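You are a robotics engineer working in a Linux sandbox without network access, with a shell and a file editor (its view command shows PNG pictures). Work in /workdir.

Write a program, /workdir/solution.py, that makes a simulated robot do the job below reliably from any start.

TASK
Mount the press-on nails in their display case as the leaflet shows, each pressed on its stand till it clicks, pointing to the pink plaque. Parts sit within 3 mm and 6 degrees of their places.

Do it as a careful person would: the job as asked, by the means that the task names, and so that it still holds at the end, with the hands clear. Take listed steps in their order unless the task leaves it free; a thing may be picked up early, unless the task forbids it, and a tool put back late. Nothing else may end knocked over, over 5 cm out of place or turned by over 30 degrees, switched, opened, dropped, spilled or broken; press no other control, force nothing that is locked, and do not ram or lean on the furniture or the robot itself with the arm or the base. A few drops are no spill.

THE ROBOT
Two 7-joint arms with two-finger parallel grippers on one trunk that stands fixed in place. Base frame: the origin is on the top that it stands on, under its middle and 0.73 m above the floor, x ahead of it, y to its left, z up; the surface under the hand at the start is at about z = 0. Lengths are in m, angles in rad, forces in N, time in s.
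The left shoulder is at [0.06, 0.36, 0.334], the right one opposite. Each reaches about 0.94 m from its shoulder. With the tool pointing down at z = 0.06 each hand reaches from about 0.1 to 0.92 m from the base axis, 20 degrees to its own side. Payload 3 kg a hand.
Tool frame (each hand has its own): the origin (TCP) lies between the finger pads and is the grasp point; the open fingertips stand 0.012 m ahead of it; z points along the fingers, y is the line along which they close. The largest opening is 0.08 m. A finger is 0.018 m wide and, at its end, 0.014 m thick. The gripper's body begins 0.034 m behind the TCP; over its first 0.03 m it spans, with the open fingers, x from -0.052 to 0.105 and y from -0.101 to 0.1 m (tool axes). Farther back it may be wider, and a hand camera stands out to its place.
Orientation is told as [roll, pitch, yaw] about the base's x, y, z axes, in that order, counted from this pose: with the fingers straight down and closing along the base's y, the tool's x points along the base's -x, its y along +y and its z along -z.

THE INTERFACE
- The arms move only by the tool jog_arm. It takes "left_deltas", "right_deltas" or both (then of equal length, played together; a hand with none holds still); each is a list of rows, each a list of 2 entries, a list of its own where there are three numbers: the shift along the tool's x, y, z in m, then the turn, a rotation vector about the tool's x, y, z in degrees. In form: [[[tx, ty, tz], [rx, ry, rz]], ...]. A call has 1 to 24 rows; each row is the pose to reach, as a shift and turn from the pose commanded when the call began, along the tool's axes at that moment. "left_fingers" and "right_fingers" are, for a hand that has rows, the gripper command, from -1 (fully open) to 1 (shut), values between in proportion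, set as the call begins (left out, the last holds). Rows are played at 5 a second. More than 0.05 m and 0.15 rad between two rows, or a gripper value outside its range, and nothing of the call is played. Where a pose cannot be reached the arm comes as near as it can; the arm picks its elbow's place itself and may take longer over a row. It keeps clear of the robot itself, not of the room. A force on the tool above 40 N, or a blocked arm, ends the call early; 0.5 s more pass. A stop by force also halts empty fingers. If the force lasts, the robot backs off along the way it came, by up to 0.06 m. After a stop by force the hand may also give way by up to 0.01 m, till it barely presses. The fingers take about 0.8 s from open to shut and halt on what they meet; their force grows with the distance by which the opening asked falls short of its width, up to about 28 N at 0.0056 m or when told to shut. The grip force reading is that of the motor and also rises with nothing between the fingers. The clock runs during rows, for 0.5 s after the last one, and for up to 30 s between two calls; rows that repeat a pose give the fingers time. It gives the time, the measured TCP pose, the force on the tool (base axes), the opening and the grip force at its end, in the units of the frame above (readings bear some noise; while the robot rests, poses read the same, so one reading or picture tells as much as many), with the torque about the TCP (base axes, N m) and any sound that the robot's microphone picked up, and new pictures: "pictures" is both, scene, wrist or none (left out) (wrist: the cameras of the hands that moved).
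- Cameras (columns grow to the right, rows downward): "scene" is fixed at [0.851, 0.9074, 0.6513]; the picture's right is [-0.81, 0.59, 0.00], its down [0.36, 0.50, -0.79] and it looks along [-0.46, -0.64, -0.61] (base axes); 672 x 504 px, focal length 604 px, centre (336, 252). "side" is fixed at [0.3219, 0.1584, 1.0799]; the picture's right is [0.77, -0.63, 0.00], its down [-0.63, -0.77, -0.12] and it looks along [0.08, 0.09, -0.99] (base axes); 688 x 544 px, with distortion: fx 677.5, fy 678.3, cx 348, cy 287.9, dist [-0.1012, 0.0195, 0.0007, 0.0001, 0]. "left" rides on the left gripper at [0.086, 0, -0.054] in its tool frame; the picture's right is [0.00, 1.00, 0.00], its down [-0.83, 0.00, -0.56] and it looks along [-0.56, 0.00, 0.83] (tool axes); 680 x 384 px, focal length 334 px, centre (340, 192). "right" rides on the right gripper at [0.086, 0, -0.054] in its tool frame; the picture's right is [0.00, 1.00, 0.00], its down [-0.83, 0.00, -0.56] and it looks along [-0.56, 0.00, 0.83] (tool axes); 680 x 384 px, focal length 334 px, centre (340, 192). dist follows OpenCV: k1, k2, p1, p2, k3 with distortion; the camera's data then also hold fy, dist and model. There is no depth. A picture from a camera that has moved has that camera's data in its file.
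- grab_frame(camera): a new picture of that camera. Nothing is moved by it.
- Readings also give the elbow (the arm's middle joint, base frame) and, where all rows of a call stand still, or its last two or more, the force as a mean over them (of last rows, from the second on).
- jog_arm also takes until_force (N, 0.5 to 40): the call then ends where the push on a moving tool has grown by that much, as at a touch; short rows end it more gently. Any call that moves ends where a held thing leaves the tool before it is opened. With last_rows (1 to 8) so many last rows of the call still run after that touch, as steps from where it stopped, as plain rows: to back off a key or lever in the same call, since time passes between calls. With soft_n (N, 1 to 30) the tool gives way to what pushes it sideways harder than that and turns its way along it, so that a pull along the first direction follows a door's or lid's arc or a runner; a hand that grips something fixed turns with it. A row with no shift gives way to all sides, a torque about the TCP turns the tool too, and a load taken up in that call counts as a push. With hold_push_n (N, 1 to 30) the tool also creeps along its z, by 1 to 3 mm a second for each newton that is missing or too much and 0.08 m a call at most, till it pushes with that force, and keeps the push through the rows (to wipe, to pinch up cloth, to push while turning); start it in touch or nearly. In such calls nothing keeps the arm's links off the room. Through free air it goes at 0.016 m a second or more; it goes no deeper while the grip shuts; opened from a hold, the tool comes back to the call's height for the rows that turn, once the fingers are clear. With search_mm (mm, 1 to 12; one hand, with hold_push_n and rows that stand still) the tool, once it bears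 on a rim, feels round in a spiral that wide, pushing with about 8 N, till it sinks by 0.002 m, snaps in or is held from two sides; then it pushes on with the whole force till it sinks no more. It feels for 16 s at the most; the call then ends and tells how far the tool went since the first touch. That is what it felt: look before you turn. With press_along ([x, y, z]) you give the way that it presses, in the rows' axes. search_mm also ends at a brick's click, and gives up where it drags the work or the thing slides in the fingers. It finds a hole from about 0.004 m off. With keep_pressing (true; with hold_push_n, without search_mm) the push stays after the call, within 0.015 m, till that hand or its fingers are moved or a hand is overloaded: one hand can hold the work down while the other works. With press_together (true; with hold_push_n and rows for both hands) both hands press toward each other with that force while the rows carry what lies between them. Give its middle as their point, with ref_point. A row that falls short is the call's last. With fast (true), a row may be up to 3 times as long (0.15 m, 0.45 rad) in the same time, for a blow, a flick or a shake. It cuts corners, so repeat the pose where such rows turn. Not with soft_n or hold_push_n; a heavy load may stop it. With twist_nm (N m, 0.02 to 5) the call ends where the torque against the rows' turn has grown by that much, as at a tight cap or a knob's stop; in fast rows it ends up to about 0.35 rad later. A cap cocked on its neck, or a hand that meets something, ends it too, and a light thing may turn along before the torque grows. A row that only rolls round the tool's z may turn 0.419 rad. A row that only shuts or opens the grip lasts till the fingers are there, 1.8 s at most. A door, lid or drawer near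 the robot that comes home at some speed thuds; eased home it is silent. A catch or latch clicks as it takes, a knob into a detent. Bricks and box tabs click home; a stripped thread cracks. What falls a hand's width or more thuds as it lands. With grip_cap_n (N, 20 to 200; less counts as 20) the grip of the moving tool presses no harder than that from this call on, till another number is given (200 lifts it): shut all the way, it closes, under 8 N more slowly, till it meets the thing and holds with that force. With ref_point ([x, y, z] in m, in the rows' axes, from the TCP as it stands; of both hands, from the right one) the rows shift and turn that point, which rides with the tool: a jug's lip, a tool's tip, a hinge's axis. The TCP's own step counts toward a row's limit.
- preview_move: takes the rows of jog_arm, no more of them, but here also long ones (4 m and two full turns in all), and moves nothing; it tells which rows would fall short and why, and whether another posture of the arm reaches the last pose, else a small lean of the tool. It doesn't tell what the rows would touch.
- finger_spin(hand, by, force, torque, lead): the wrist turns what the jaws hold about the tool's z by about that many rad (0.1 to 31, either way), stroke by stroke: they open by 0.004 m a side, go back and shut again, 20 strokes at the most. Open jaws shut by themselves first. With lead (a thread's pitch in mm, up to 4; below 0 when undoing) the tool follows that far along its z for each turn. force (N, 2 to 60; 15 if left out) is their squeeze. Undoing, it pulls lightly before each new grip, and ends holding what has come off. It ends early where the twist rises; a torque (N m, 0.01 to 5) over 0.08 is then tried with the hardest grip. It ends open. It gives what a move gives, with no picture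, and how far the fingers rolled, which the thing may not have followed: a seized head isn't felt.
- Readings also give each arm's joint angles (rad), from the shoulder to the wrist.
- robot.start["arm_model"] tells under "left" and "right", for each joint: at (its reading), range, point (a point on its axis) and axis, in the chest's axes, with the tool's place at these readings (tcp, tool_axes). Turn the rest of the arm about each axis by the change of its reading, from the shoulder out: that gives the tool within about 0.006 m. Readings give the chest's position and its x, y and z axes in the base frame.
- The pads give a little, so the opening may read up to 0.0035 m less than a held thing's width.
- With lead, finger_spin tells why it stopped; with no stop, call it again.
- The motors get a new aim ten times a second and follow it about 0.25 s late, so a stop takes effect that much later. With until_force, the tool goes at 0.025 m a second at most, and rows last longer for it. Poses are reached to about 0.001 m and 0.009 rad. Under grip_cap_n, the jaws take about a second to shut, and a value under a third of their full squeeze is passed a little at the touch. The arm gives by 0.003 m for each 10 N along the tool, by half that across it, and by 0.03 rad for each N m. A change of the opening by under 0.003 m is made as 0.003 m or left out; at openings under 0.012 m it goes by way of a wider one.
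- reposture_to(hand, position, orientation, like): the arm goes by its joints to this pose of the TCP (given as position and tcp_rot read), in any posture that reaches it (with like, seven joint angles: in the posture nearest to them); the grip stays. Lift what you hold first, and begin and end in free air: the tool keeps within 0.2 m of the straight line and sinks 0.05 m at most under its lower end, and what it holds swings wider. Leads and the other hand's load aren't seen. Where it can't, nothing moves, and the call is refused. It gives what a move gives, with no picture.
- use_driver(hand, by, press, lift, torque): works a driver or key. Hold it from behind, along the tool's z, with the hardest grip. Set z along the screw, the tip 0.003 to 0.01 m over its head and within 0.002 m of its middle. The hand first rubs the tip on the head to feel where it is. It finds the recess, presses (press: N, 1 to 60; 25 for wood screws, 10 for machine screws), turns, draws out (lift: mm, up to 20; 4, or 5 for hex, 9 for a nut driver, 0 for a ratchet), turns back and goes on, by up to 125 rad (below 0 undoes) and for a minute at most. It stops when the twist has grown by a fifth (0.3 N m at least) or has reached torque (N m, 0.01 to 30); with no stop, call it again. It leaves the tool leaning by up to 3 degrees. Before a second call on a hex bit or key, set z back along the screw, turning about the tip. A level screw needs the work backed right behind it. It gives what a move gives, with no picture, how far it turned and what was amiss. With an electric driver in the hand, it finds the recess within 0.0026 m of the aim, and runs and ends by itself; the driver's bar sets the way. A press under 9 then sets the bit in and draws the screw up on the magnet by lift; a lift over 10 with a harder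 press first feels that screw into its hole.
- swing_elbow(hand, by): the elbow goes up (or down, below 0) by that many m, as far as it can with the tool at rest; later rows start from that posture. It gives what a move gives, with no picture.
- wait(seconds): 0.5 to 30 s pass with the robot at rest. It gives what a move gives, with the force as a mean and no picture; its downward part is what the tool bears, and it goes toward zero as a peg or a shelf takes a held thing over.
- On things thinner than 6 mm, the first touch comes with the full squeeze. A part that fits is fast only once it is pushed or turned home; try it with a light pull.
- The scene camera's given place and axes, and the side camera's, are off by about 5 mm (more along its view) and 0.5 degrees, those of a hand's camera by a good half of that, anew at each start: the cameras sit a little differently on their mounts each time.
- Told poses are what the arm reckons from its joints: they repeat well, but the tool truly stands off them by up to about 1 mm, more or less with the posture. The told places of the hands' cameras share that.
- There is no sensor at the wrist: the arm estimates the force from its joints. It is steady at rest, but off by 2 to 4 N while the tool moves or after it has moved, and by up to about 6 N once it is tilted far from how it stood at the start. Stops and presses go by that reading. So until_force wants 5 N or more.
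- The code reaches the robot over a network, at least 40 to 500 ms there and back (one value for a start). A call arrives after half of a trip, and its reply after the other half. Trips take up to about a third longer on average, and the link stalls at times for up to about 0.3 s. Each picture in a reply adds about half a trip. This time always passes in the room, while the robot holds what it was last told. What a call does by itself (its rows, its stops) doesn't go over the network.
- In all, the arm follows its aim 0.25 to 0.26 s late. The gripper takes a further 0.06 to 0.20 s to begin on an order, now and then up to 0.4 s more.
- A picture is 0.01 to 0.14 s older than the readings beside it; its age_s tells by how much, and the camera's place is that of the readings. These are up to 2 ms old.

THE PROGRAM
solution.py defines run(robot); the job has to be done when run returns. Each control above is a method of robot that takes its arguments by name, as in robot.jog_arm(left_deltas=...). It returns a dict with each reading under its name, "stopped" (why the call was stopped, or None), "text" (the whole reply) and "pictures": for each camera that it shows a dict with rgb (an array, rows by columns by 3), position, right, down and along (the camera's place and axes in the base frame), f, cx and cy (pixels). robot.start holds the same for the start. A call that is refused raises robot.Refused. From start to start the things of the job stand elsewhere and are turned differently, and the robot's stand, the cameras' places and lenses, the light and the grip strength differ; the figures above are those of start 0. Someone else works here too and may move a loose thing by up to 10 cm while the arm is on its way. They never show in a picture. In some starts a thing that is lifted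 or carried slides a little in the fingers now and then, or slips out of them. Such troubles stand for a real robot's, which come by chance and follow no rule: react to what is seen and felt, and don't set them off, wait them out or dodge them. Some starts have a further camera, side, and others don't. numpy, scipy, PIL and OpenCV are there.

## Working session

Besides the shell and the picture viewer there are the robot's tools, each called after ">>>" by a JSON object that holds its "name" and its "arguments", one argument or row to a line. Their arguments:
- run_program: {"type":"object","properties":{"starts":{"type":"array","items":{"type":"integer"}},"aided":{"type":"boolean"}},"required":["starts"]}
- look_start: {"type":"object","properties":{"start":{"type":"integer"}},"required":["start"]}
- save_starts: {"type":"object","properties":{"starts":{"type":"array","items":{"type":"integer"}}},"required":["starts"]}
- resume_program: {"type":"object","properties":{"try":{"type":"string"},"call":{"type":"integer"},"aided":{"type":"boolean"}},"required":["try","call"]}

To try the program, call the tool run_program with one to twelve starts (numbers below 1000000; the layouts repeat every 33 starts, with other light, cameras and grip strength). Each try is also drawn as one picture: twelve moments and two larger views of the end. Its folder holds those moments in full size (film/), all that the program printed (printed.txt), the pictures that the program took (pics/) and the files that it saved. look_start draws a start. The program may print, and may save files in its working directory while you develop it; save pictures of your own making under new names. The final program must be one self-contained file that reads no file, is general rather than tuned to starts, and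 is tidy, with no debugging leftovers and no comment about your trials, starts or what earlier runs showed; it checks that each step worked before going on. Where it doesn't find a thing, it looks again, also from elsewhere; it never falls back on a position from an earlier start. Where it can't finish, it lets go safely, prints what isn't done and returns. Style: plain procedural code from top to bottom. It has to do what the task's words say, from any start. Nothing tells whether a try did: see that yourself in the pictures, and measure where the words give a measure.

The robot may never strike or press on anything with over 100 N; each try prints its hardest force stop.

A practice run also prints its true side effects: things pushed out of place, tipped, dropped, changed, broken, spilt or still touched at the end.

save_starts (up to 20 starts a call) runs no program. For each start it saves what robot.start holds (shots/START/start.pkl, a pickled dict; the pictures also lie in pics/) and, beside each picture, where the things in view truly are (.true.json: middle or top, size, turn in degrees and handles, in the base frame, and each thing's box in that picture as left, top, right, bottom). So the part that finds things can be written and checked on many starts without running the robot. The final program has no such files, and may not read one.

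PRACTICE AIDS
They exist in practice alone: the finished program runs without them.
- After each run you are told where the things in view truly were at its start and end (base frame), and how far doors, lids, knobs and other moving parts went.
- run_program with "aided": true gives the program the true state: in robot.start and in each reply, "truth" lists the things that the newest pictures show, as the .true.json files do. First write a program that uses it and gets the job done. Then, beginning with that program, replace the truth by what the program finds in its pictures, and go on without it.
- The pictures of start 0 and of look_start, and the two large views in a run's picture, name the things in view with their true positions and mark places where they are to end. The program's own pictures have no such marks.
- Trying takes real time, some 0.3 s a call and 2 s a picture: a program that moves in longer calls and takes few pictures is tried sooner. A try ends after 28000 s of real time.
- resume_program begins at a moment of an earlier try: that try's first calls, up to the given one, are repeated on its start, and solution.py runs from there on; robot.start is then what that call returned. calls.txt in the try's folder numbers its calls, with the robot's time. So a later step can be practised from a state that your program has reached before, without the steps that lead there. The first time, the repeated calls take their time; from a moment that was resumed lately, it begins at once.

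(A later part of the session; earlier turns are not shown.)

```bash
cd /workdir; cat src/c_plan.py
```

```text
# ---------------------------------------------------------------- choosing postures

HOVER = at(z=0.09)
HAND_BALLS = ARM_BALLS[ARM_BALLS[:, 0] == 6, 1:]


def finger_balls(opening):
    return np.array([[0, side * (opening / 2 + out), z, radius] for side in (1, -1)
                     for out, z, radius in ((0.007, 0.004, 0.008), (0.007, -0.005, 0.008), (0.013, -0.018, 0.012))])


def ball_gap(tools, balls, planes):
    """How far some balls that ride with the tool stay from these solids, over all the poses."""
    return min((distance_to(planes, placed(tool, balls[:, :3])) - balls[:, 3]).min() for tool in tools)


def room_gap(hand, joints, planes):
    """For each posture, how far the arm stays from the room."""
    centres = arm_balls(hand, joints)[:, 3:]
    return (np.minimum(distance_to(planes, centres), centres[..., 2]) - ARM_BALLS[3:, 4]).min(1)


def rest_posture(hand):
    """Folded out of the other arm's way."""
    if hand == state["near"]:
        return np.array([-1.3, -0.1, 0, 2.3, 0, 0.95, -0.8])
    return np.array([0.15, -0.95, 0, 2.85, 0, 1.25, -0.6])


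def awkwardness(hand, joints, planes, least_slack):
    """For each posture, how awkward it is; endless if it can't be used."""
    slack = np.minimum(joints - LOW, HIGH - joints).min(1)
    own, room = own_gap(hand, joints, rest_posture(OTHER[hand])), room_gap(hand, joints, planes)
    cost = (4 * np.maximum(0.25 - slack, 0) + 40 * np.maximum(0.035 - own, 0) + 900 * np.maximum(0.011 - own, 0)
            + 60 * np.maximum(0.015 - room, 0) + 0.5 * np.maximum(np.abs(joints[:, 4]) - 0.8, 0)
            + 0.3 * np.abs(joints[:, 2]) + 3 * np.maximum(0.8 - joints[:, 3], 0)
            + 4 * (np.abs(joints[:, 4]) > 2) * (joints[:, 3] > 2.75))
    return np.where((slack > least_slack) & (own > -0.004) & (room > 0.003) & (joints[:, 3] > 0.62), cost, np.inf)


def usable_postures(hand, tool, planes):
    """The postures in which the arm can be sent to a tool pose, and what each costs."""
    joints = postures(hand, tool)
    joints = joints[(np.abs(joints[:, 2]) < 1.5) & (np.minimum(joints - LOW, HIGH - joints).min(1) > 0.14)]
    cost = awkwardness(hand, joints, planes, 0.14) if len(joints) else np.zeros(0)
    cost += 12 * sum(other == hand and apart(pose, tool) < 0.02 and np.trace(pose[:3, :3].T @ tool[:3, :3]) > 2.985
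                     for other, pose in state["failed"])
    return joints[cost < np.inf], cost[cost < np.inf]


def reach(hand, tool, planes, opening):
    """The cost of working at a pose, and the posture from which to go down to it."""
    way = [at(z=rise) @ tool for rise in (0, 0.03, 0.06)]
    fingers = ball_gap(way, finger_balls(opening), planes)
    if fingers < 0.0005 or ball_gap(way, HAND_BALLS, planes) < 0.003:
        return np.inf, None
    high, high_cost = usable_postures(hand, HOVER @ tool, planes)
    if not len(high):
        return np.inf, None
    low = lowered(hand, high, HOVER[2, 3])
    cost = awkwardness(hand, low, planes, 0.05) + 0.5 * high_cost + 4 * np.maximum(np.abs(low - high).max(1) - 0.3, 0)
    cost += 60 * max(0.008 - fingers, 0) + 1000 * max(0.003 - fingers, 0)
    return cost.min(), high[cost.argmin()] if cost.min() < np.inf else None


def finger_drop(tool):
    """How far the fingertips reach below the tool's origin."""
    return -(box(0.017, 0, 0, 0.0123) @ tool[2, :3]).min()


def tips_at(point, yaw, lean, gap=0.0007):
    """The tool's pose with the fingertips down to a point; if it leans, their ends pass it by this gap."""
    tool = at(*point, yaw, lean) @ DOWNWARD @ at(lean and math.copysign(0.0085, lean) - gap / lean, 0, -0.0123)
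    tool[2, 3] = point[2] + finger_drop(tool)
    return tool


def width_across(name):
    """The width of a thing where it is gripped."""
    if name in NAILS:
        return 2 * points_of(name)[:, 0].max()
    return {"stand": 0.012, "cover": 0.054, "base": 0.0695, "rack": 0.004}[name.split()[0]]


def by_ends(name, hold):
    """Whether a hold has a nail's two ends between the fingers."""
    return name in NAILS and abs(hold[1, 1]) > 0.95


def holds(name, pose, planes):
    """The ways to hold a resting thing: what each costs, the tool's pose in the thing's axes, the opening before."""
    if name in NAILS and not is_perched(pose):
        return lying_nail_holds(name, pose, planes)
    lengthwise, spare, leans = pose[:3, 0], 0.022, (0, 0.25, -0.2)
    if name in NAILS:
        grips, lengthwise, spare = [(0, at(0, 0.002, -0.003))], pose[:3, 1], 0.008
        leans = (0, 0.15, -0.15, 0.3, -0.3, 0.45, -0.42, 0.6)
    elif name in STANDS and is_upright(pose):
        grips = [(0, at(z=0.021)), (2, at(z=0.027)), (4, at(z=0.031))]
        leans = (0, 0.25, -0.25, 0.5, -0.45, 0.75, -0.7, 0.9, 1, 1.1)
    elif name in STANDS:
        grips, lengthwise, spare = [(0, at(z=0.0225))], pose[:3, 2], 0.012
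        leans = (-0.42, -0.3, -0.15, 0, 0.3, 0.6)
    elif name == "cover":
        upper = at(0, 0.022 * pose[2, 1], 0.034 + 0.018 * pose[2, 2])
        grips = [(30 * abs(x), at(x) @ upper) for x in (0, -0.03, 0.03, -0.06, 0.06, -0.09, 0.09)]
        leans += (0.5, -0.45, 0.75, 1)
        spare += 0.004 * is_on_side(pose)
    elif name == "base":
        grips = [(10 * abs(x), at(x, 0, 0.009)) for x in (0, -0.05, 0.05, -0.09, 0.09)]
        leans += (0.5, -0.45)
    else:
        grips, lengthwise, spare = [(0, rib @ at(z=-0.007)) for rib in free_ribs()], pose[:3, 1], 0.013
    found, opening = [], min(width_across(name) + spare, 0.08)
    itself = bounds(placed(pose, points_of(name)), yaw_of(pose))[None]
    for extra, grip in grips:
        point = (pose @ grip)[:3, 3]
        for yaw in math.atan2(lengthwise[1], lengthwise[0]) + np.array([0, math.pi]):
            floor = max(floor_under(placed(at(*point, yaw), (0, side * opening / 2, 0)), planes) for side in (1, -1))
            for lean in leans if floor < point[2] + 0.002 else ():
                tool = at(*point, yaw, lean) @ DOWNWARD @ at(z=-0.004)
                tool[2, 3] = max(tool[2, 3], floor + finger_drop(tool) + 0.001)
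                if name != "cover" or ball_gap([tool], HAND_BALLS, itself) > 0.003:
                    found.append((extra + 3 * abs(lean), inverse(pose) @ tool, opening))
    return found


def lying_nail_holds(name, pose, planes):
    """A nail on its back is taken by its sides; face up, these lie on the ground, so its ends are better."""
    tips = floor_under(pose[:3, 3], planes) + 0.0013
    sides, ends = (*placed(pose, (0, 0.002, 0))[:2], tips), (*pose[:2, 3], tips)
    ways = [(4 * is_upright(pose), sides, yaw, width_across(name) + 0.008) for yaw in (math.pi / 2, -math.pi / 2)]
    ways += [(0, ends, yaw, END_OPENING) for yaw in (0, math.pi) if is_upright(pose)]
    leans = (0, 0.15, -0.15, 0.3, -0.3, 0.45) if is_upright(pose) else (0, 0.15, -0.15)
    return [(extra + 6 * abs(lean), inverse(pose) @ tips_at(point, yaw_of(pose) + yaw, lean), opening)
            for extra, point, yaw, opening in ways for lean in leans]


def span(name, pose, yaw, planes):
    """The box round a lying thing along some yaw: least corner (at the fingertips' height), middle, far corner."""
    points = placed(pose, points_of(name)) @ turn(2, yaw)
    low, middle, high = np.linspace(points.min(0), points.max(0), 3)
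    low[2] = max(low[2], floor_under(pose[:3, 3] + (0, 0, 0.003), planes)) + 0.0017
    return low, middle, high


def rough_holds(name, pose, planes):
    """The ways to get a small thing out of a tight spot, gripped from any side; a lying stand also by its foot."""
    best_yaw, found = math.pi / 2 * (name in NAILS and not is_upright(pose)), []
    for yaw in np.arange(0, 6.2, math.pi / 6):
        axes = turn(2, yaw_of(pose) + yaw)
        low, middle, high = span(name, pose, yaw_of(pose) + yaw, planes)
        cost = 2 * abs(math.sin(2 * yaw)) + 4 * abs(math.sin(yaw - best_yaw))
        grips = [(4e4 * shift ** 2, middle[0] + shift, 0) for shift in (0.005, -0.005, 0.009, -0.009)]
        foot = [placed(pose, (0, 0, 0.003)) @ axes[:, 0]] if name in STANDS and abs(math.sin(yaw)) < 0.6 else []
        for along, lean in itertools.product([middle[0]] + foot, (0, 0.3, -0.3, 0.45, -0.45, 0.6)):
            grips.append((3 * abs(lean) + 50 * abs(along - middle[0]), along, lean))
        for extra, along, lean in grips:
            tool = tips_at(axes @ (along, middle[1], low[2]), yaw_of(pose) + yaw, lean)
            found.append((cost + extra, inverse(pose) @ tool, high[1] - low[1] + 0.007))
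    return found


def touches(name, pose, planes):
    """The ways to set the shut fingertips, or one of the open ones, on a nail's crest, right over its stand."""
    return [(max(40 * lean, -80 * lean) + abs(math.cos(yaw)) + 30 * abs(aside),
             tips_at((0, 0.0018, 0.0039), yaw, lean, 0.0002) @ at(y=aside), max(2 * abs(aside) - 0.011, 0))
            for yaw in np.arange(0, 6.2, math.pi / 6) for lean in (0, 0.1, -0.1, 0.25, -0.25, 0.45)
            for aside in (0, 0.025, -0.025, 0.045, -0.045)]


def rubs(name, pose, planes):
    """The ways to set the shut fingertips on a lying nail so as to drag it."""
    return [(3 * abs(lean) + 500 * short,
             inverse(pose) @ tips_at(placed(at(*pose[:3, 3], yaw), (short, 0, 0.0035)), yaw, lean), 0)
            for yaw in np.arange(0, 6.2, math.pi / 8) for lean in (0, 0.3, -0.3, 0.45, -0.45, 0.6, 0.8, 1)
            for short in ((0, 0.003) if lean > 0.5 else (0,))]


def shoves(name, pose, planes):
    """The ways to set one fingertip or both behind a lying thing so as to push it, each with the goal it leads to."""
    beside = min(state["things"]["base"], state["things"]["rack"], key=lambda other: apart(other, pose))
    fingers = [(quarter, 0, 0) for quarter in range(4)] + [(0, 0.008, 0), (2, 0.008, 0)]
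    fingers += [(quarter, 0.022, centre) for quarter in (0, 2) for centre in (0.018, -0.018)]
    found = []
    for way in yaw_of(beside) + np.arange(0, 6.2, math.pi / 12):
        axes, (low, middle, high) = turn(2, way), span(name, pose, way, planes)
        path = np.outer(np.linspace(0, 0.075, 11), axes[:, 0])
        lack, feet = crowding(name, (pose[:3, 3] + path) * (1, 1, 0), 0.09), feet_gap(pose[:3, 3] + path)
        for (quarter, opening, centre), lean, aside in itertools.product(
                fingers, (0, 0.3, 0.6, 0.9, 1.1), (0, 0.004, -0.004, 0.008, -0.008)):
            overhang = math.pi / 2 - lean if quarter == 2 and lean else lean * (quarter == 0)
            behind = (0.017 if quarter % 2 else 0.005 if lean else 0.012) + (high[2] - low[2]) * math.tan(overhang)
            point = axes @ (low[0] - behind, middle[1] + centre + aside, low[2])
            tool, balls = tips_at(point, way + quarter * math.pi / 2, lean), finger_balls(opening)
            room = distance_to(planes, placed(tool, balls[:, :3]) + path[:, None]) - balls[:, 3]
            steps = np.cumprod(room.min(1) > 0.001).sum() - 1
            if steps * 0.0075 > behind + 0.009 and feet[steps] > min(feet[0], 0.06):
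                cost = (60 * lack[steps] + 4 * lean + 4 * overhang ** 2 + 6e4 * aside ** 2
                        + 200 * abs(opening - 0.008) + 0.4 * (10 - steps))
                found.append((cost, inverse(pose) @ tool, opening, at(*path[steps]) @ pose))
    return found


def roll_path(pose, way):
    """The shifts by which a fingertip rolls the toppled cover over its lower edge, pressing lightly, and leaves it."""
    tip = np.array((-0.007, 0, 0.054) if is_on_side(pose) else (0, 0, 0.068))
    arc = [turn(1, angle) @ tip * (0.95 + 0.025 * angle ** 2) - tip for angle in np.linspace(0, 1.35, 17)]
    return [at(*turn(2, way) @ point) for point in arc + [arc[-1] + (0.03, 0, 0)]]


def rolls(name, pose, planes):
    """The ways to set the shut fingertips on the toppled cover, by its rim, each with the goal of their path."""
    found, (inset, leans) = [], (0.012, (0.6, -0.55)) if is_on_side(pose) else (0.001, (0, 0.1, -0.1))
    for way in yaw_of(pose) + np.array([math.pi / 2, -math.pi / 2]):
        axes, (_, middle, (edge, _, height)) = turn(2, way), span(name, pose, way, planes)
        lack = crowding(name, (box(height, 0.2, 0, 0) + (edge + height, middle[1], 0)) @ axes.T, 0.06).max()
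        for aside, lean in itertools.product((0, 0.04, -0.04), leans) if axes[:, 0] @ pose[:3, 2] < 0.5 else ():
            tool = at(*axes @ (edge - inset, middle[1] + aside, height), way + math.pi * (lean < 0), lean) @ DOWNWARD
            cost = 100 * lack + 40 * abs(aside) + abs(lean - leans[0])
            found.append((cost, inverse(pose) @ tool @ at(z=-0.012), 0, roll_path(pose, way)[-1] @ pose))
    return found


def alike(name, pose):
    """The poses in which a thing is just as it is in this one."""
    return turned(pose, 1 if not is_upright(pose) else 24 if name in STANDS else 2 if name == "cover" else 1)


def cheapest(hand, poses, hold, planes, opening):
    """Of some poses of a held thing, the handiest: its cost, the posture above it and the pose."""
    return min(((*reach(hand, pose @ hold, planes, opening), pose) for pose in poses), key=lambda option: option[0])


def obstacles(name, goal, things):
    """The solids for a hand that takes a thing to a goal: neither the thing nor the stand that it goes on."""
    return solids({other: pose for other, pose in things.items()
                   if other != name and (other not in STANDS or name not in NAILS or apart(pose, goal) > 0.005)})


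def plan_transfer(name, goals, things, limit=np.inf, manner=holds):
    """The handiest way to take a thing to one of some goals, if there is one that costs less than the limit."""
    planes = obstacles(name, goals[0], things)
    later = obstacles(name, goals[0], without(things, *riders(name)))
    ways = manner(name, things[name], planes)
    if len(alike(name, things[name])) > 1:
        ways = [way for way in ways if way[1][0, 0] < 0]
    options = [(extra + 0.6 * (hand != state["near"]), hand, *way) for hand in SIDE for extra, *way in ways]
    best = {"cost": np.inf, "name": name}
    for extra, hand, hold, opening, *own_goals in sorted(options, key=lambda option: option[0]):
        if extra + 0.3 > min(best["cost"], limit):
            break
        pick, joints, pose = cheapest(hand, alike(name, things[name]), hold, planes, opening)
        if extra + pick < min(best["cost"], limit):
            put, _, goal = cheapest(hand, own_goals or goals, hold, later, opening - 0.002)
            if extra + pick + put < min(best["cost"], limit):
                best = {"cost": extra + pick + put, "name": name, "hand": hand, "hold": hold, "opening": opening,
                        "joints": joints, "pose": pose, "goal": goal, "manner": manner}
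    return best


def plan_meeting(hand, name, hold):
    """Where the two hands can face each other, with a nail's hollow side toward the hand that holds it.

    Gives that hand's posture, the other's posture a little way off, and the other's hold on the nail's ends."""
    planes, other, options = solids(without(state["things"], name)), OTHER[hand], []
    for along, height, slant in itertools.product((0.36, 0.48), (0.17, 0.28), (0, 0.4, 0.8)):
        for spin in np.arange(0.2, 6.2, math.pi / 4):
            nail = (at(*room_point(along, 0.08, height), -SIDE[state["near"]] * slant, roll=SIDE[hand] * math.pi / 2)
                    @ at(yaw=spin))
            giving, giving_cost = usable_postures(hand, nail @ hold, planes)
            for ends in turned(at(z=0.007) @ DOWNWARD, 2) if len(giving) else ():
                waiting, waiting_cost = usable_postures(other, nail @ ends @ at(z=-0.09), planes)
                taking_cost = usable_postures(other, nail @ ends, planes)[1]
                if len(waiting) and len(taking_cost):
                    options.append((giving_cost.min() + waiting_cost.min() + taking_cost.min() + 5 * height,
                                    giving[giving_cost.argmin()], waiting[waiting_cost.argmin()], ends))
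    if not options:
        raise Trouble("the hands can't meet")
    log("meeting cost %.1f" % min(option[0] for option in options))
    return min(options, key=lambda option: option[0])[1:]


def crowding(name, spots, room):
    """What some places lack of this much room for a thing, and of a fair distance from the robot and the edge."""
    feet = np.linalg.norm(spots[:, None, :2] - TRUNK_BALLS[[0, 5, 10], :2], axis=-1).min(1)
    free = distance_to(solids(without(state["things"], name)), spots)
    return (np.maximum(room - free, 0) + np.maximum(0.3 - feet, 0) / 2
            + 3 * np.maximum(TABLE_EDGE + 0.1 - spots @ state["inward"], 0))


def feet_gap(points):
    """How far each of some points is from the robot's feet, seen from above."""
    return (np.linalg.norm(points[..., None, :2] - FEET[:, :2], axis=-1) - FEET[:, 2]).min(-1)


def clearance(points, planes):
    """How far some points on the table stay from these solids and from the robot's feet."""
    return min(distance_to(planes, points).min(), feet_gap(points).min())


def sweeps(name, pose, planes):
    """The ways to set the cover's end down over a lying thing or behind it, each with the direction to go on in."""
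    found = []
    for way, side in itertools.product(np.arange(0, 6.2, math.pi / 24), (1, -1)):
        low, middle, high = span(name, pose, way, planes)
        edge, over = (low if side > 0 else high)[1], (0, 0.5, 1, 1.57) if high[1] - low[1] < 0.04 else ()
        settings = [(low[0] + 0.097, edge + 0.02 * side, angle) for angle in over]
        settings += [(x + 0.097, edge - 0.033 * side, 1.57) for x in (low[0], middle[0] + 0.003)]
        settings += [(high[0] + 0.111, middle[1] + y * side, math.pi) for y in (0.005, 0.022)]
        found += [(at(yaw=way) @ at(x, y), turn(2, way + side * angle)[:, 0]) for x, y, angle in settings]
    return found


def plan_sweep(name):
    """How to set the cover down by a lying thing, and the pull that takes that to a roomier place."""
    things, pose, options = state["things"], state["things"][name], []
    planes, best = solids(without(things, name, "cover")), {"cost": np.inf}
    rim = np.array([[x, y, 0.005] for x in np.linspace(-0.105, 0.105, 18) for y in (-0.027, 0, 0.027)])
    for start, direction in sweeps(name, pose, planes):
        path = np.outer(np.linspace(0, 0.13, 14), direction)
        lack = crowding(name, (pose[:3, 3] + path) * (1, 1, 0), 0.05)
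        swept, outside = placed(start, rim) + path[:, None], (abs(between(start, pose)[:2]) > (0.105, 0.027)).any()
        cost = 200 * lack + 6 * outside + 700 * max(0.014 - feet_gap(swept).min(), 0)
        options += [(cost[steps], start, at(*path[steps])) for steps in (4, 7, 10, 13)
                    if lack[steps] < lack[0] - 0.005 and clearance(swept[[0, steps]], planes) > 0.004
                    and clearance(swept[:steps], planes[2:]) > 0.004]
    for extra, start, pull in sorted(options, key=lambda option: option[0])[::len(options) // 150 + 1]:
        plan = plan_transfer("cover", alike("cover", start), things, best["cost"] - extra)
        if plan["cost"] < np.inf:
            plan["cost"] += extra + reach(plan["hand"], pull @ plan["goal"] @ plan["hold"], planes, 0.056)[0]
            best = min(best, dict(plan, pull=pull), key=lambda option: option["cost"])
    return best


def ways_out(name):
    """The roomiest of the poses to which a lying nail can be dragged."""
    pose, shifts = state["things"][name], rings((0.07, 0))
    paths = pose[:3, 3] + (0, 0, 0.004) + np.linspace(0.2 * shifts, shifts, 12)
    gap = distance_to(solids(without(state["things"], name)), paths).min(0)
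    lack = crowding(name, paths[-1] * (1, 1, 0), 0.09) + 10 * np.maximum(0.012 - gap, 0)
    return [at(*shift) @ pose for shift in shifts[lack < lack.min() + 0.025]]


def free_spots(name, room):
    """Places on the table this far from everything else: near the thing, near the base and between the arms."""
    things, found = state["things"], []
    spots = np.array([room_point(along, inward, 0.005) for along in np.arange(0.05, 0.85, 0.04)
                      for inward in np.arange(TABLE_EDGE + 0.14, 0.32, 0.04)])
    lack = crowding(name, spots, room)
    for middle in (things[name][:3, 3], things.get("base", things[name])[:3, 3], (0.4, 0, 0), (0.4, 0, 0)):
        spot = spots[(10 * lack + np.linalg.norm(spots - middle, axis=1)).argmin()]
        found.append(at(*spot[:2]))
        lack[np.linalg.norm(spots - spot, axis=1) < 0.09] = np.inf
    return found


def riders(name):
    """The nails that go with a thing when it is slid."""
    things = state["things"]
    return [nail for nail in NAILS if name == "rack" and nail in things and is_on_rib(things[nail])]


def moved_to(name, pose):
    """The things as they would be with one of them elsewhere."""
    things = state["things"]
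    return {**things, **{other: pose @ inverse(things[name]) @ things[other] for other in [name] + riders(name)}}


def is_on_rib(pose):
    return abs(pose[2, 3] - ON_RIB) < 0.004


def is_perched(pose):
    """Whether a nail rests on a rib or on a stand."""
    return is_on_rib(pose) or abs(pose[2, 3] - ON_STAND) < 0.005


def is_covered():
    """Whether the cover is on the base or over it."""
    things = state["things"]
    return "cover" in things and "base" in things and apart(things["cover"], things["base"]) < 0.04


def has_fallen(name):
    """Whether a stand or a nail has left its first place and lies about."""
    return name in state["last seen"] and (name in STANDS or name in NAILS and not is_perched(state["things"][name]))


def small_shifts(name, distance=0.04):
    """Poses to which the base or the rack can be slid while staying this close to where it was found."""
    home, things = state["home"][name], state["things"]
    others = solids(without(things, name, *riders("rack")))
    rim = points_of(name) * (1, 1, 0) + (0, 0, 0.005)
    poses = [at(distance * math.cos(way), distance * math.sin(way)) @ home @ at(yaw=yaw)
             for yaw in (0, 0.22, -0.22, 0.42, -0.42) for way in np.arange(0, 6.2, math.pi / 4)]
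    poses += [home @ at(yaw=yaw) for yaw in (0.42, -0.42)]
    needed = min(0.008, clearance(placed(things[name], rim), others) - 0.001)

    def gap(pose, share):
        return clearance(placed(things[name] @ nudge(share * between(things[name], pose)), rim), others)

    return [pose for pose in poses if all(gap(pose, share) > needed for share in (0.35, 0.7, 1))]
```

```bash
cd /workdir; cat src/e_see.py
```

```text
# ---------------------------------------------------------------- reading pictures

# A tint lies along a stretch of log(red / green), log(blue / green), and within a range of log brightness,
# all counted from the table top's: from, to, spread, darkest, lightest.
TINTS = {"table": ((-0.025, 0.008), (0.05, -0.02), 0.024, -1.0, 1.5),
         "cover": ((-0.08, 0.012), (-0.14, 0.015), 0.022, -0.8, 0.2),
         "white": ((-0.26, 0.045), (-0.15, -0.085), 0.028, -0.55, 1.5),
         "dark": ((-0.22, 0.02), (-0.1, -0.03), 0.07, -5, -0.9),
         "wood": ((0.0, -0.3), (0.12, -0.5), 0.05, -1.4, 1),
         "gold": ((0.1, -0.8), (0.3, -1.5), 0.13, -2, 1),
         "plaque": ((0.2, 0.08), (0.65, 0.38), 0.06, -1.4, 1),
         "red": ((0.7, -0.05), (2.2, 0.4), 0.13, -2.2, 1),
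         "blue": ((-0.35, 0.35), (-1.2, 1.0), 0.12, -2, 1),
         "purple": ((0.0, 0.35), (0.5, 1.2), 0.09, -2, 1),
         "green": ((-0.45, -0.15), (-1.7, -0.5), 0.1, -2, 1)}


def tint_maps(rgb, hand):
    """For each tint, how likely each pixel is to have it."""
    red, green, blue = np.log(cv2.GaussianBlur(rgb, (0, 0), 0.8) + 4).transpose(2, 0, 1)
    colour = np.stack([red - green, blue - green, (red + green + blue) / 3], -1)
    pink = (np.abs(colour[..., 0] + colour[..., 1] - 0.33) < 0.19) & (colour[..., 1] > -0.15) & (colour[..., 2] > 3.6)
    if pink.mean() > 0.06 and not is_held("cover"):
        state["table tint"][hand] = np.median(colour[pink], 0)
    colour -= state["table tint"][hand]
    likely = {}
    for tint, (start, end, spread, darkest, lightest) in TINTS.items():
        stretch = np.float32(end) - np.float32(start)
        off = colour[..., :2] - np.float32(start)
        off -= (off @ stretch / (stretch @ stretch)).clip(0, 1)[..., None] * stretch
        beyond = colour[..., 2].clip(darkest, lightest) - colour[..., 2]
        misfit = (off ** 2).sum(-1) / spread ** 2 + (beyond / 0.12) ** 2
        likely[tint] = (1 + misfit / 6) ** -4
    total = sum(likely.values()) + 0.004
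    likely["pale"] = likely["white"] + likely["dark"] * (colour[..., 2] + 1.6).clip(0, 0.5) * 2
    likely["coolness"] = total * (colour[..., 1] + 0.5 * colour[..., 0])
    green_line = cv2.morphologyEx(colour[..., 1], cv2.MORPH_BLACKHAT, np.ones((15, 15)))
    likely["rim"] = total * ((green_line - 0.04) / 0.08).clip(0, 1)
    return {tint: value / total for tint, value in likely.items()}


def project(view, points):
    """The pixels of some points; far outside the picture for those behind the camera."""
    own = placed(inverse(view["camera"]), points)
    return view["centre"] + view["f"] * own[..., :2] / np.maximum(own[..., 2:], 0.01)


def sample(image, pixels):
    return cv2.remap(image, pixels.astype(np.float32), None, cv2.INTER_LINEAR)


def blank_out(view, points, margin=2):
    """Leave the part of a picture that these points span out of account."""
    ahead = points[placed(inverse(view["camera"]), points)[:, 2] > 0.012]
    if len(ahead) > 2:
        hull = cv2.convexHull(project(view, ahead).round().astype(np.int32))
        cv2.fillConvexPoly(view["open"], hull, 0)
        cv2.polylines(view["open"], [hull], True, 0, 2 * margin)


def nail_white(view):
    """How likely each pixel is to be a nail's white; against the base's cream lining it is told by its cooler shade."""
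    tints, off_base = view["tints"], view["open"].copy()
    if "base" in state["things"]:
        blank_out(dict(view, open=off_base), placed(state["things"]["base"], points_of("base")))
    lining = tints["coolness"][(off_base == 0) & (tints["white"] > 0.5)]
    if len(lining) < 100:
        return tints["pale"]
    return tints["pale"] * ((tints["coolness"] - np.median(lining) - 0.004) / 0.02).clip(np.maximum(off_base, 0.15), 1)


def make_view(picture, hand):
    """A hand's picture with its camera's pose, its tints and the part that the robot doesn't hide."""
    rgb, tool, width = picture["rgb"].astype(np.float32), tool_of(hand), width_of(hand)
    view = {"rgb": rgb, "tool": tool, "width": width, "camera": tool @ state["mount"][hand], "f": picture["f"],
            "centre": np.array([picture["cx"], picture["cy"]]) - 0.5, "tints": tint_maps(rgb, hand),
            "open": np.ones(rgb.shape[:2], np.float32)}
    view["tints"]["snow"] = nail_white(view)
    for side in (1, -1):
        tip = box(0.0176, 0.0146, -0.0056, 0.012, side * (width / 2 + 0.0073))
        root = np.vstack([box(0.021, 0.012, -0.0056, -0.0056, side * (width / 2 + 0.014)),
                          box(0.021, 0.016, -0.03, -0.03, side * (width / 2 + 0.02))])
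        for points in (tip, root):
            blank_out(view, placed(tool, points))
    view["open nearby"] = view["open"].copy()
    others = np.c_[arm_balls(OTHER[hand], joints_of(OTHER[hand])), ARM_BALLS[:, 4]]
    corners = np.vstack([rings((1, 0), (0.7, 0.7), (0.7, -0.7))[::2], [[0, 0, 1]]])
    for ball in np.vstack([TRUNK_BALLS[:, :4], others]):
        blank_out(view, (ball[:3] + ball[3] * corners).clip((-9, -9, 0), 9))
    blank_out(view, MAST_FOOT)
    blank_out(view, MAST_PLATE)
    return view


def outline(view, shape, pose):
    """Points on the shape's plain outline: in its own axes, their outward directions in the picture, their parts."""
    hulls = []
    for _, points, _ in shape:
        pixels = project(view, placed(pose, points))
        corners = cv2.convexHull(pixels.astype(np.float32), returnPoints=False).ravel()
        corners = np.r_[corners, corners[0]]
        sides = np.diff(pixels[corners], axis=0)
        lengths = np.linalg.norm(sides, axis=1) + 1e-9
        hulls.append((points[corners], pixels[corners[:-1]], sides[:, ::-1] * (1, -1) / lengths[:, None], lengths))
    found = []
    for index, ((tint, _, wall), (points, _, normals, lengths)) in enumerate(zip(shape, hulls)):
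        run = np.r_[0, np.cumsum(lengths.clip(0, 100))]
        marks = np.arange(0.5, run[-1], 1 + run[-1] / 300)
        own = np.stack([np.interp(marks, run, points[:, i]) for i in range(3)], 1)
        outward = normals[np.searchsorted(run, marks) - 1]
        pixels = project(view, placed(pose, own))
        plain = ((project(view, placed(pose, own - (0, 0, wall))) - pixels) * outward).sum(1) < 1
        for other, (_, corners, sides, _) in enumerate(hulls):
            if other > index or (other < index and wall >= 0 and shape[other][0] == tint):
                plain &= (pixels @ sides.T - (corners * sides).sum(1)).max(1) > 1
        found.append(np.c_[own, outward, np.full(len(own), index), pixels][plain])
    found = np.vstack(found + [np.full(8, -9)])
    found = found[sample(view["open"], found[None, :, 6:])[0] > 0.99]
    return found[:, :3], found[:, 3:5], found[:, 5].astype(int)


def edges(view, shape, pose, reach):
    """How far outward from the shape's outline the picture's edges lie, in pixels, and how clear they are."""
    own, outward, parts = outline(view, shape, pose)
    if not len(own):
        return own, outward, np.zeros(0), np.zeros(0), np.zeros(0)
    steps = np.arange(-reach - 2, reach + 2.1, 0.5)
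    lines = project(view, placed(pose, own))[:, None] + steps[:, None] * outward[:, None]
    tinted = np.choose(parts[:, None], [sample(view["tints"][tint], lines) for tint, _, _ in shape])
    usable = sample(view["open"], lines)
    drop = (tinted[:, :-8] + tinted[:, 1:-7] - tinted[:, 7:-1] - tinted[:, 8:]) / 2
    agreeing = drop[:, 2 * reach].clip(0, 1)
    if reach > 2:
        drop = drop * usable[:, :-8] * usable[:, 8:] * (1 - 0.6 * (steps[4:-4] / reach) ** 2)
        drop = cv2.GaussianBlur(drop, (5, 1), 0)
        return own, outward, steps[4:-4][drop.argmax(1)], drop.max(1).clip(0, 1), agreeing
    colours = sample(view["rgb"], lines)
    contrast = colours[:, 3:5].mean(1) - colours[:, -5:-3].mean(1)
    slope = np.einsum("nsc,nc->ns", colours[:, 2:-4] - colours[:, 4:-2], contrast).clip(0) ** 2 + 1e-6
    clear = (np.linalg.norm(contrast, axis=1) / (colours.mean((1, 2)) + 10) / 0.5).clip(0, 1)
    return own, outward, slope @ steps[3:-3] / slope.sum(1), clear * (0.3 + 0.7 * agreeing), agreeing


def fit(views, shape, guess, spread, reaches=(12, 8, 5, 3, 3, 2, 2, 2)):
    """Lay a shape on its edges in the pictures; spread is how far it may shift and turn in its own axes."""
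    pose, spread = guess, np.array(spread) + 1e-7
    for reach in reaches:
        slopes, misses, weights = [], [], []
        for view in views:
            own, outward, miss, clear, _ = edges(view, view.get("shape", shape), pose, reach)
            pixels = project(view, placed(pose, own))
            slopes.append(np.stack([((project(view, placed(pose @ nudge(1e-5 * axis), own)) - pixels) * outward).sum(1)
                                    for axis in np.eye(6)], 1) / 1e-5)
            misses.append(miss)
            weights.append(clear)
        slopes, misses, weights = np.vstack(slopes) * spread, np.concatenate(misses), np.concatenate(weights)
        change, scale = np.zeros(6), reach
        for _ in range(8):
            trust = weights / (1 + ((misses - slopes @ change) / scale) ** 2) ** 2 / reach
            change = np.linalg.solve(slopes.T * trust @ slopes + np.eye(6),
                                     slopes.T * trust @ misses - between(guess, pose) / spread)
            scale = max(0.7 * scale, reach / 4)
        pose = pose @ nudge(change * spread)
    return pose


def agreement(views, shape, pose):
    """The share of a shape's outline along which the pictures agree with it."""
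    shares = np.concatenate([edges(view, view.get("shape", shape), pose, 2)[4] for view in views])
    return shares.sum() / (len(shares) + 8)


def calibrate(hand, views):
    """Find from the fingers how the hand's camera sits on its mount."""
    own = [dict(view, camera=state["mount"][hand], shape=finger_pads(view["width"]), open=np.ones_like(view["open"]))
           for view in views]
    back = [dict(view, camera=np.eye(4), shape=[part(tint, placed(inverse(view["camera"]), points))
                                               for tint, points, _ in view["shape"]]) for view in own]
    error = fit(back, None, np.eye(4), [0.003] * 3 + [0.004] * 3, (20, 12, 8, 5, 3, 3, 2, 2, 2))
    state["mount"][hand] = state["mount"][hand] @ inverse(error)
    return agreement(back, None, error)


def hiding(views, *names):
    """Copies of the views in which these things are left out of account."""
    copies = [dict(view, open=view["open"].copy()) for view in views]
    for view in copies:
        for name in set(names) & set(state["things"]):
            points = placed(state["things"][name], points_of(name))
            blank_out(view, np.vstack([points, points * (1, 1, 0)]), 4)
    return copies


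def stencils(shape, pose, cell):
    """For each tint of a shape: its lowest and highest level, and weights that answer to it in a picture from above."""
    parts = [(tint, placed(pose, points)) for tint, points, _ in shape]
    extent = max(np.linalg.norm(points[:, :2], axis=1).max() for _, points in parts)
    rim = int((0.005 + 0.08 * extent) / cell)
    middle = int(extent / cell) + rim + 1
    labels = np.full((2 * middle + 1,) * 2, -1, np.int32)
    tints = list(dict.fromkeys(tint for tint, _ in parts))
    for tint, points in parts:
        hull = cv2.convexHull(((points[:, :2] / cell + middle) * 16).round().astype(np.int32))
        cv2.fillConvexPoly(labels, hull, tints.index(tint), shift=4)
    found, disc = {}, cv2.getStructuringElement(cv2.MORPH_ELLIPSE, (2 * rim + 1,) * 2)
    for index, tint in enumerate(tints):
        inside = labels == index
        around = cv2.dilate(inside.astype(np.uint8), disc) > inside
        heights = next({points[:, 2].min(), points[:, 2].max()} for own, points in parts if own == tint)
        found[tint] = heights, (inside / inside.sum() - around / around.sum()) * math.sqrt(inside.sum())
    total = sum(weights.clip(0).sum() for _, weights in found.values())
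    return {tint: (heights, np.float32(weights / total)) for tint, (heights, weights) in found.items()}


def from_above(views, tint, grid):
    """How much of a tint the views show, on average, at each point of a level grid."""
    total, weight = 0, 0.05
    for view in views:
        pixels = project(view, grid)
        seen = sample(view["open"], pixels)
        total, weight = total + sample(view["tints"][tint], pixels) * seen, weight + seen
    return total / weight


def search(views, shape, posture, middle, radius):
    """The three likeliest poses of a shape near a point, best first, with their scores; posture is how it rests."""
    extent = max(np.linalg.norm(placed(posture, points)[:, :2], axis=1).max() for _, points, _ in shape)
    cell = 0.005 if extent > 0.2 else 0.002
    marks = np.arange(-radius - extent, radius + extent, cell)
    grid = np.stack(np.meshgrid(middle[0] + marks, middle[1] + marks), -1)
    tinted = {tint: np.min([from_above(views, tint, np.insert(grid, 2, height, -1)) for height in heights], 0)
              for tint, (heights, _) in stencils(shape, posture, cell).items()}
    tinted = {tint: cv2.morphologyEx(shares, cv2.MORPH_CLOSE, np.ones((3, 3))) for tint, shares in tinted.items()}
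    yaws = np.linspace(0, 2 * math.pi, 1 if extent < 0.012 else 24 if extent < 0.05 else 72, endpoint=False)
    best, best_yaw = np.full(grid.shape[:2], -1.0), np.zeros(grid.shape[:2])
    for yaw in yaws:
        score = sum(cv2.filter2D(tinted[tint], -1, weights, borderType=cv2.BORDER_CONSTANT)
                    for tint, (_, weights) in stencils(shape, at(yaw=yaw) @ posture, cell).items())
        best_yaw[score > best] = yaw
        best = np.maximum(best, score)
    inward = grid @ state["inward"][:2]
    best[(np.linalg.norm(grid - middle[:2], axis=-1) > radius) | (inward < TABLE_EDGE) | (inward > WALL)] = -1
    found = []
    for _ in range(3):
        peak = np.unravel_index(best.argmax(), best.shape)
        found.append((at(*grid[peak], yaw=best_yaw[peak]) @ posture, best[peak]))
        best[np.linalg.norm(grid - grid[peak], axis=-1) < max(0.02, extent / 3)] = -1
    return found
```

```bash
cd /workdir; cat src/f_find.py
```

```text
# ---------------------------------------------------------------- finding things

CLOSE_FIT = (10, 6, 4, 3, 2, 2, 2)


def look(hand):
    return make_view(act("grab_frame", camera=hand)["pictures"][hand], hand)


def view_from(hand, target, distance, leans=(0.59, 0.4, 0.2), yaws=np.arange(0, 6.2, math.pi / 6)):
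    """Look at a point from the handiest posture; gives a list with that view, or an empty one."""
    held = state["held"]
    planes, options = solids(without(state["things"], held and held["name"])), []
    for yaw in yaws:
        for rank, lean in enumerate(leans):
            tool = at(*target, yaw, lean) @ DOWNWARD @ at(*-placed(CAMERA, (0, 0, distance)))
            if ball_gap([tool], carried_balls(hand), planes) > 0.02:
                options += [(cost + 0.4 * rank + 0.15 * np.linalg.norm(joints - joints_of(hand)), joints)
                            for joints, cost in zip(*usable_postures(hand, tool, planes))]
    cost, joints = min(options, key=lambda option: option[0], default=(np.inf, None))
    if cost > 20:
        return []
    travel(hand, joints)
    return [look(hand)]


def learn_camera(hand):
    """Look at the fingers at several openings, over the table."""
    for along in (0.65, 0.4, 0.15):
        if hand in state["calibrated"] or state["held"]:
            return
        views = view_from(hand, room_point(along * (1 if hand == state["near"] else 0.6), 0.05), 0.44)
        for opening in (0.012, 0.03):
            set_fingers(hand, opening)
            views.append(look(hand))
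        state["mount"][hand] = CAMERA
        if calibrate(hand, views) > 0.4:
            state["calibrated"].add(hand)
        set_fingers(hand, 0.08)


def looking_hand():
    """The hand to look with, its camera ready."""
    hand = state["held"]["hand"] if state["held"] else state["near"]
    learn_camera(hand)
    if not state["held"] and width_of(hand) < 0.07:
        set_fingers(hand, 0.08)
    return hand


def looks_of(name):
    """A thing's shape as it shows close up: the cover's rim, a stand down to its hole, the base with what is in it."""
    if name == "cover":
        return COVER_RIM
    if name in STANDS and name in state["placed"]:
        return [part("gold", rings((0.011, 0.0075)))] + shape_of(name)[1:]
    if name != "base":
        return shape_of(name)
    inside = without(state["placed"], "cover")
    holes = [hole for index, hole in enumerate(shape_of(name)[3:]) if stand_in(index) is None]
    return shape_of(name)[:3] + holes + [part(tint, placed(place, points)) for other, place in inside.items()
                                         for tint, points, _ in looks_of(other)]


def stand_in(index):
    """The stand that is seated in a hole."""
    seated = [name for name, place in state["placed"].items() if name in STANDS and apart(place, seat(index)) < 0.01]
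    return seated[0] if seated else None


def note(name, pose):
    """Take down where a thing is; what is set in the base goes with it."""
    state["things"][name] = pose
    if name == "base":
        state["things"].update({other: pose @ place for other, place in state["placed"].items()})


def play_of(name, pose, shift):
    """How far a resting thing may be from where it is thought to be, as shifts and turns in its own axes."""
    if name in STANDS:
        return [shift, shift, 0.0005, 0, 0, 0] if is_upright(pose) else [0.001, shift, shift, 40 * shift, 0.05, 0]
    if name in NAILS:
        return [shift, shift, 0.0005, 0.003, 0.003, 30 * shift]
    if is_on_side(pose):
        return [shift, 0.0005, shift, 0.002, 5 * shift, 0.002]
    return [shift, shift, 0.0005, 0.002, 0.002, 5 * shift]


def rivals(name, pose):
    """The poses for which this one is easily taken."""
    if name in NAILS and not is_perched(pose):
        return turned(pose, 2) + turned(pose @ at(pitch=math.pi), 2)
    if name in STANDS and not is_upright(pose) and pose[2, 3] > 0.023:
        return [pose, at(z=-0.004) @ pose @ at(pitch=-0.35)]
    return turned(pose, 2 if name in ("leaflet", *NAILS) else 1)


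def guesses(name, views, middle, radius):
    """The likely poses of a thing near a point, in all the ways in which it may rest."""
    things, fell = state["things"], name in state["last seen"]
    shape = shape_of(name) + COVER_RIM if name == "cover" else looks_of(name)
    rests = [at(z=ON_RIB if name in NAILS else 0)]
    if name in NAILS and fell:
        rests += [at(z=0.003), at(z=0.071)]
    if name in STANDS and fell:
        rests += [LYING, at(z=0.016) @ LYING]
    if name == "cover" and fell:
        rests += TOPPLED
    found = [(score, pose, rest) for rest in rests for pose, score in search(views, shape, rest, middle, radius)]
    log("guesses", name, ["%.2f" % entry[0] for entry in found])
    if name == "cover":
        found = [entry for entry in found if entry[2] is max(found, key=lambda entry: entry[0])[2]]
    ground = solids({other: things[other] for other in ("leaflet", "base", "rack", "cover") if other in things})
    places = [place for _, names, place in steps_left() if name in names and name != "cover"]
    poses = [things["base"] @ place for place in places if fell and "base" in things]
    for score, pose, rest in found:
        if score > max(0.18, 0.7 * max(entry[0] for entry in found)):
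            if is_on_rib(pose) and (not fell or "rack" in things and apart(pose, things["rack"]) < 0.085):
                poses.append(pose)
            if fell and name in NAILS + STANDS:
                floor = floor_under(placed(pose, (0, 0, 0.015 * (name in STANDS))) + (0, 0, 0.04), ground)
                height = 0.003 if name in NAILS else 0 if is_upright(pose) else LYING[2, 3]
                poses.append(at(z=floor + height - pose[2, 3]) @ pose)
            elif name not in NAILS:
                poses += turned(pose, 2 if name == "base" else 1)
    return poses


def uncluttered(name, views):
    """The views without the things that could be taken for this one or that hide it."""
    others = ["leaflet"] + (["base"] if name == "cover" else [*STANDS] if name in STANDS else [])
    others += [other for other in NAILS + STANDS if is_held(other)]
    views = hiding(views, *(other for other in others if other != name))
    for view, rib in itertools.product(views, free_ribs() if name == "white" and "rack" in state["things"] else ()):
        blank_out(view, placed(state["things"]["rack"] @ rib, RIB))
    return views


def shows_pattern(name, view, pose):
    """Only a nail's top side has a pattern; the green one's is a thin stripe, which from afar merely makes it paler."""
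    middle = [[x * width_across(name) * np.interp(y, (-0.012, -0.004), (0.05, 0.25)), y, 0.002]
              for y in np.linspace(-0.012, 0.01, 23) for x in np.linspace(-1, 1, 7)]
    greenness = np.log((view["rgb"][..., 1] + 4) / (view["rgb"][..., 0] + 4))
    plain = np.maximum(greenness, view["tints"]["table"]) if name == "green" else view["tints"][shape_of(name)[0][0]]
    return np.percentile(sample(plain, project(view, placed(pose, middle))[None]), 8) < 0.25


def mistakes(name, pose):
    """How often a thing was thought to be at this place and wasn't."""
    return min(2, sum(other == name and apart(pose, place) < 0.012 for other, place in state["mistaken"]))


def doubt(name):
    """A thing doesn't seem to be where it was thought to be."""
    if name in NAILS and is_on_rib(state["things"][name]):
        forget("rack")
    elif has_fallen(name):
        state["mistaken"].append((name, state["things"][name]))
    forget(name)


def best_fit(name, views, shape, poses, shift, reaches):
    """Fit a thing from several poses and their rivals; gives the best agreement and its pose."""
    fits = [fit(views, shape, guess, play_of(name, guess, shift), reaches)
            for pose in poses for guess in rivals(name, pose)]
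    log("fits", name, ["%.2f" % agreement(views, shape, pose) for pose in fits])
    fits = [(agreement(views, shape, pose) - 0.1 * mistakes(name, pose), pose) for pose in fits]
    fits.sort(key=lambda entry: -entry[0])
    if not fits:
        return 0, None
    share, best = fits[0]
    if name in NAILS and not is_perched(best):
        face_up = all(shows_pattern(name, view, best) for view in views)
        best = next((pose for _, pose in fits if (pose[2, 2] > 0) == face_up and apart(pose, best) < 0.01), best)
    return share, best


def find(name, views, middle, radius):
    """Look for a thing near a point in views from above."""
    things, views = state["things"], uncluttered(name, views)
    if name in STANDS and name not in state["last seen"]:
        views = hiding(views, "rack")
    least = 0.35 if name == "white" and name in state["last seen"] else 0.2
    shift, reaches = (0.03, (60, 40, 40, 25, 25, 12, 8, 5, 3)) if name == "leaflet" else (0.006, (12, 8, 5, 3, 3))
    share, pose = best_fit(name, views, looks_of(name), guesses(name, views, middle, radius), shift, reaches)
    if share > least:
        before = state["last seen"].get(name, pose)
        if name in ("rack", "cover") and is_upright(pose):
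            pose = min(turned(pose, 2), key=lambda same: difference(same, before))
        elif name in NAILS and name not in state["ribs"]:
            state["ribs"][name] = min(RIBS, key=lambda rib: apart(things["rack"] @ rib, pose))
        note(name, pose)
        things.update({nail: pose @ inverse(before) @ things[nail] for nail in riders(name)})
        state["home"][name] = pose @ inverse(before) @ state["home"].get(name, before)
        log("found", name, error=(name, pose))


def missing():
    return [name for name in ("leaflet", "base", "rack", "cover", *STANDS, *NAILS) if name not in state["things"]]


def survey(hand, offset):
    """Look over the whole table for the things whose places aren't known."""
    things, views = state["things"], []
    for along, inward in ((0.68, -0.07), (0.68, 0.18), (0.4, 0.18), (0.12, 0.18), (0.12, -0.07), (0.4, -0.07)):
        views += view_from(hand, room_point(along + offset[0], inward + offset[1]), 0.44)
    if "leaflet" not in things:
        facing = math.atan2(state["inward"][1], state["inward"][0]) + np.array([0, -0.3, 0.3])
        views += view_from(hand, room_point(0.45 + offset[0], 0.42, 0.1), 0.5, (0, -0.2, 0.2), facing)
    for name in missing():
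        if name == "leaflet":
            find(name, views, room_point(0.45, 0.45), 0.25)
        elif name not in NAILS or name in state["last seen"]:
            find(name, views, room_point(0.42, 0.08), 0.56)
        elif "rack" in things:
            find(name, views, things["rack"][:3, 3], 0.09)


def find_nearby(name):
    """Look for a thing round the place where it was last seen."""
    middle = state["last seen"][name][:3, 3] * (1, 1, 0)
    views = views_round(middle, 0.3)
    if views:
        find(name, views, middle, 0.2)


def find_missing():
    """Look for what isn't known, at last everywhere and from other sides; what has strayed gets a second look."""
    things, lost = state["things"], [name for name in missing() if name in state["last seen"]]
    for name in lost:
        find_nearby(name)
    for offset in ((0, 0), (0.1, -0.07), (-0.1, 0.05)):
        if missing():
            survey(looking_hand(), offset)
    for name in lost:
        if name in things and has_fallen(name) and apart(things[name], state["last seen"][name]) > 0.06:
            state["last seen"][name] = things.pop(name)
            find_nearby(name)
            if name not in things:
                state["mistaken"].append((name, state["last seen"][name]))
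    if missing() == lost == ["cover"] and len(steps_left()) == 1:  # if it is askew on the base, it has to be felt for
        note("cover", things["base"] @ place_of("cover"))
    if missing():
        raise Trouble("can't find the " + ", ".join(missing()))


def is_hidden(name, view):
    """Whether a fallen thing lies mostly behind the ribs or the other parts, or the cover's rim on the dark base."""
    things, view = state["things"], dict(view, open=view["open"].copy())
    if not has_fallen(name):
        return name == "cover" and is_covered()
    for other in set(NAILS + STANDS) & set(things) - {name}:
        blank_out(view, placed(things[other], points_of(other)))
    for rib in state["ribs"].values():
        blank_out(view, placed(things["rack"] @ rib, RIB))
    return sample(view["open"], project(view, placed(things[name], points_of(name)))[None]).mean() < 0.5


def confirm(name, views):
    """Fit a thing anew to one close view or two; raises Trouble if it isn't there."""
    if not views:
        raise Trouble(f"there is no way to look at the {name}")
    views = [view for view in uncluttered(name, views) if not is_hidden(name, view)]
    guess, shape = state["things"][name], looks_of(name)
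    if not views:
        log("confirm", name, "hidden", error=(name, guess))
        return guess
    shift, reaches = 0.004 / len(views), (20, 12, 8, 5, 3, 3, 2, 2, 2)[2 * len(views) - 2:]
    share, pose = best_fit(name, views, shape, [guess], shift, reaches)
    if name == "base" and len(views) == 1:
        rival_share, rival = best_fit(name, views, shape, [guess @ at(PITCH), guess @ at(-PITCH)], shift, reaches)
        pose = rival if rival_share > share + 0.12 else pose
    share = agreement(views[-1:], shape[2:] if name == "cover" and len(views) > 1 else shape, pose)
    log("confirm", name, "agreement %.2f" % share, "moved", between(guess, pose), error=(name, pose))
    hard_to_see = name in state["last seen"] or is_held("cover")
    if share < (0.28 if not hard_to_see else 0.11 if name == "base" else 0.15):
        doubt(name)
        raise Trouble(f"the {name} isn't where it was")
    note(name, pose)
    return pose


def sits_askew(name, view, guess, level_share):
    """Whether the held nail fits the picture better when it is tilted about its edges."""
    edge = at(0, 0.002, -0.003)
    shape = [part(tint, placed(inverse(edge), points)) for tint, points, _ in shape_of(name)]
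    play = [0.0003, 0.001, 0.001, 0.15, 0.15, 0.05]
    fits = [fit([view], shape, guess @ edge @ at(pitch=pitch, roll=roll), play, CLOSE_FIT)
            for pitch, roll in ((0, 0), (0.3, 0), (-0.3, 0), (0, 0.3), (0, -0.3))]
    shares = [agreement([view], shape, pose) for pose in fits]
    tilt = np.linalg.norm(between(guess, fits[np.argmax(shares)])[3:5])
    log("askew?", "%.2f tilt %.2f width change %.2f" % (max(shares), tilt, 1000 * (view["width"] - state["held"]["width"])))
    return max(shares) > max(level_share + 0.04, 0.38) and tilt > 0.2


def check_hold(view):
    """See how the held thing sits in the fingers: it may have slid, or swung unless it is held by its ends."""
    held, view = state["held"], dict(view, open=view["open nearby"])
    name, guess = held["name"], view["tool"] @ inverse(held["as taken"])
    steady = name in STANDS or by_ends(name, held["hold"])
    play = ([0.0003, 0.0002, 0.003, 0.005, 0.005, 0] if steady else
            [0.003, 0.0003, 0.003, 0.002, 0.05, 0.005] if name == "cover" else
            [0.0003, 0.0008, 0.002, 0.02, 0.01, 0.05])
    fits = [fit([view], looks_of(name), at(z=-sunk) @ guess, play, CLOSE_FIT) for sunk in (0, 0.005, 0.01, 0.015)]
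    shares = [agreement([view], looks_of(name), pose) for pose in fits]
    pose = fits[np.argmax(shares - 0.03 * np.arange(4))]
    log("in hand", name, "agreement %.2f %.2f" % (shares[0], max(shares[1:])), "moved", between(guess, pose), error=(name, pose))
    changed = abs(view["width"] - held["width"]) > 0.00045
    unlike = max(shares) < 0.12 and name != "white" and not is_perched(held["rest"])
    askew = name in NAILS and not steady and (changed or unlike or sits_askew(name, view, guess, max(shares)))
    dangling = name in STANDS and max(shares) > 0.25 and pose[2, 3] < guess[2, 3] - 0.007
    if (askew or dangling) and state["askew"][name] < 2:
        state["askew"][name] += 1
        held["tries"] = 0
        raise Trouble(f"the {name} sits badly in the fingers")
    if max(shares) > 0.25 and (name == "cover" or pose[2, 3] < guess[2, 3] + 0.0012):
        held["hold"] = inverse(pose) @ view["tool"]
        state["things"][name] = pose
    elif name == "cover":
        raise Trouble("the cover has shifted in the fingers")


def views_round(point, distance):
    """Two views of a point from above, from different sides."""
    hand, aside = looking_hand(), 0.2 * distance * state["along"]
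    return view_from(hand, point + aside, distance) + view_from(hand, point - aside, distance)


def views_across(point, distance):
    """Slanting views from the base's front and back, in which the nails stand out against the table."""
    hand, yaws = looking_hand(), yaw_of(state["things"]["base"]) + np.array([0, 0.4, -0.4, 0.8, -0.8])
    views = [view for side in (1, -1)
             for view in view_from(hand, point, distance, (-0.2, 0, 0.2), yaws + side * math.pi / 2)]
    return views or views_round(point, distance)


def shows_stray_gold(pose, views):
    """Whether gold shows round a stand's place, as it does when the stand has toppled with its foot in the hole."""
    ring = placed(pose, rings((0.02, 0.016)))[None]
    return any(from_above([view], "gold", ring).sum() > 0.8 for view in hiding(views, *STANDS))


def fit_placed(name, views):
    """How clearly the pictures show a part near where it was set, its pose, and whether that is its place."""
    expected, shape = state["things"][name], looks_of(name)
    pose = fit(views, shape, expected, [0.003, 0.003, 0.0003, 0.005, 0.005, 0.3 * (name in NAILS)], CLOSE_FIT)
    share, off = agreement(views, shape, pose), between(expected, pose)
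    log("placed", name, "agreement %.2f" % share, off, error=(name, expected))
    if name in STANDS and share < 0.55 and shows_stray_gold(expected, views):
        share = 0
    straight = abs(off[5]) < min(0.1, 0.05 + 0.015 * state["turns"][name] + (name not in state["clicked"]))
    return share, pose, share > 0.22 and np.linalg.norm(off[:2]) < 0.003 and straight


def check_placed(name, views):
    """Make sure that a part sits in its place; in case of doubt, look again from close by."""
    first = fit_placed(name, views)
    if first[2]:
        return
    views = (views_across if name in NAILS else views_round)(state["things"][name][:3, 3], 0.2)
    confirm("base", views)
    second = fit_placed(name, views)
    if not second[2]:
        forget(name)
        share, pose, _ = max(first, second, key=lambda found: found[0])
        if share > (0.22 if name in state["clicked"] else 0.28 if name in NAILS else 0.4):
            note(name, pose)
        raise Trouble(f"the {name} isn't in its place")


def inspect_base():
    """Make sure that everything that was set in the base is still there."""
    views = views_round(placed(state["things"]["base"], (0, 0, 0.03)), 0.26)
    confirm("base", views)
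    for index, nail in enumerate(NAILS):
        if stand_in(index):
            check_placed(nail if nail in state["placed"] else stand_in(index), views)
    state["inspected"] = True
```

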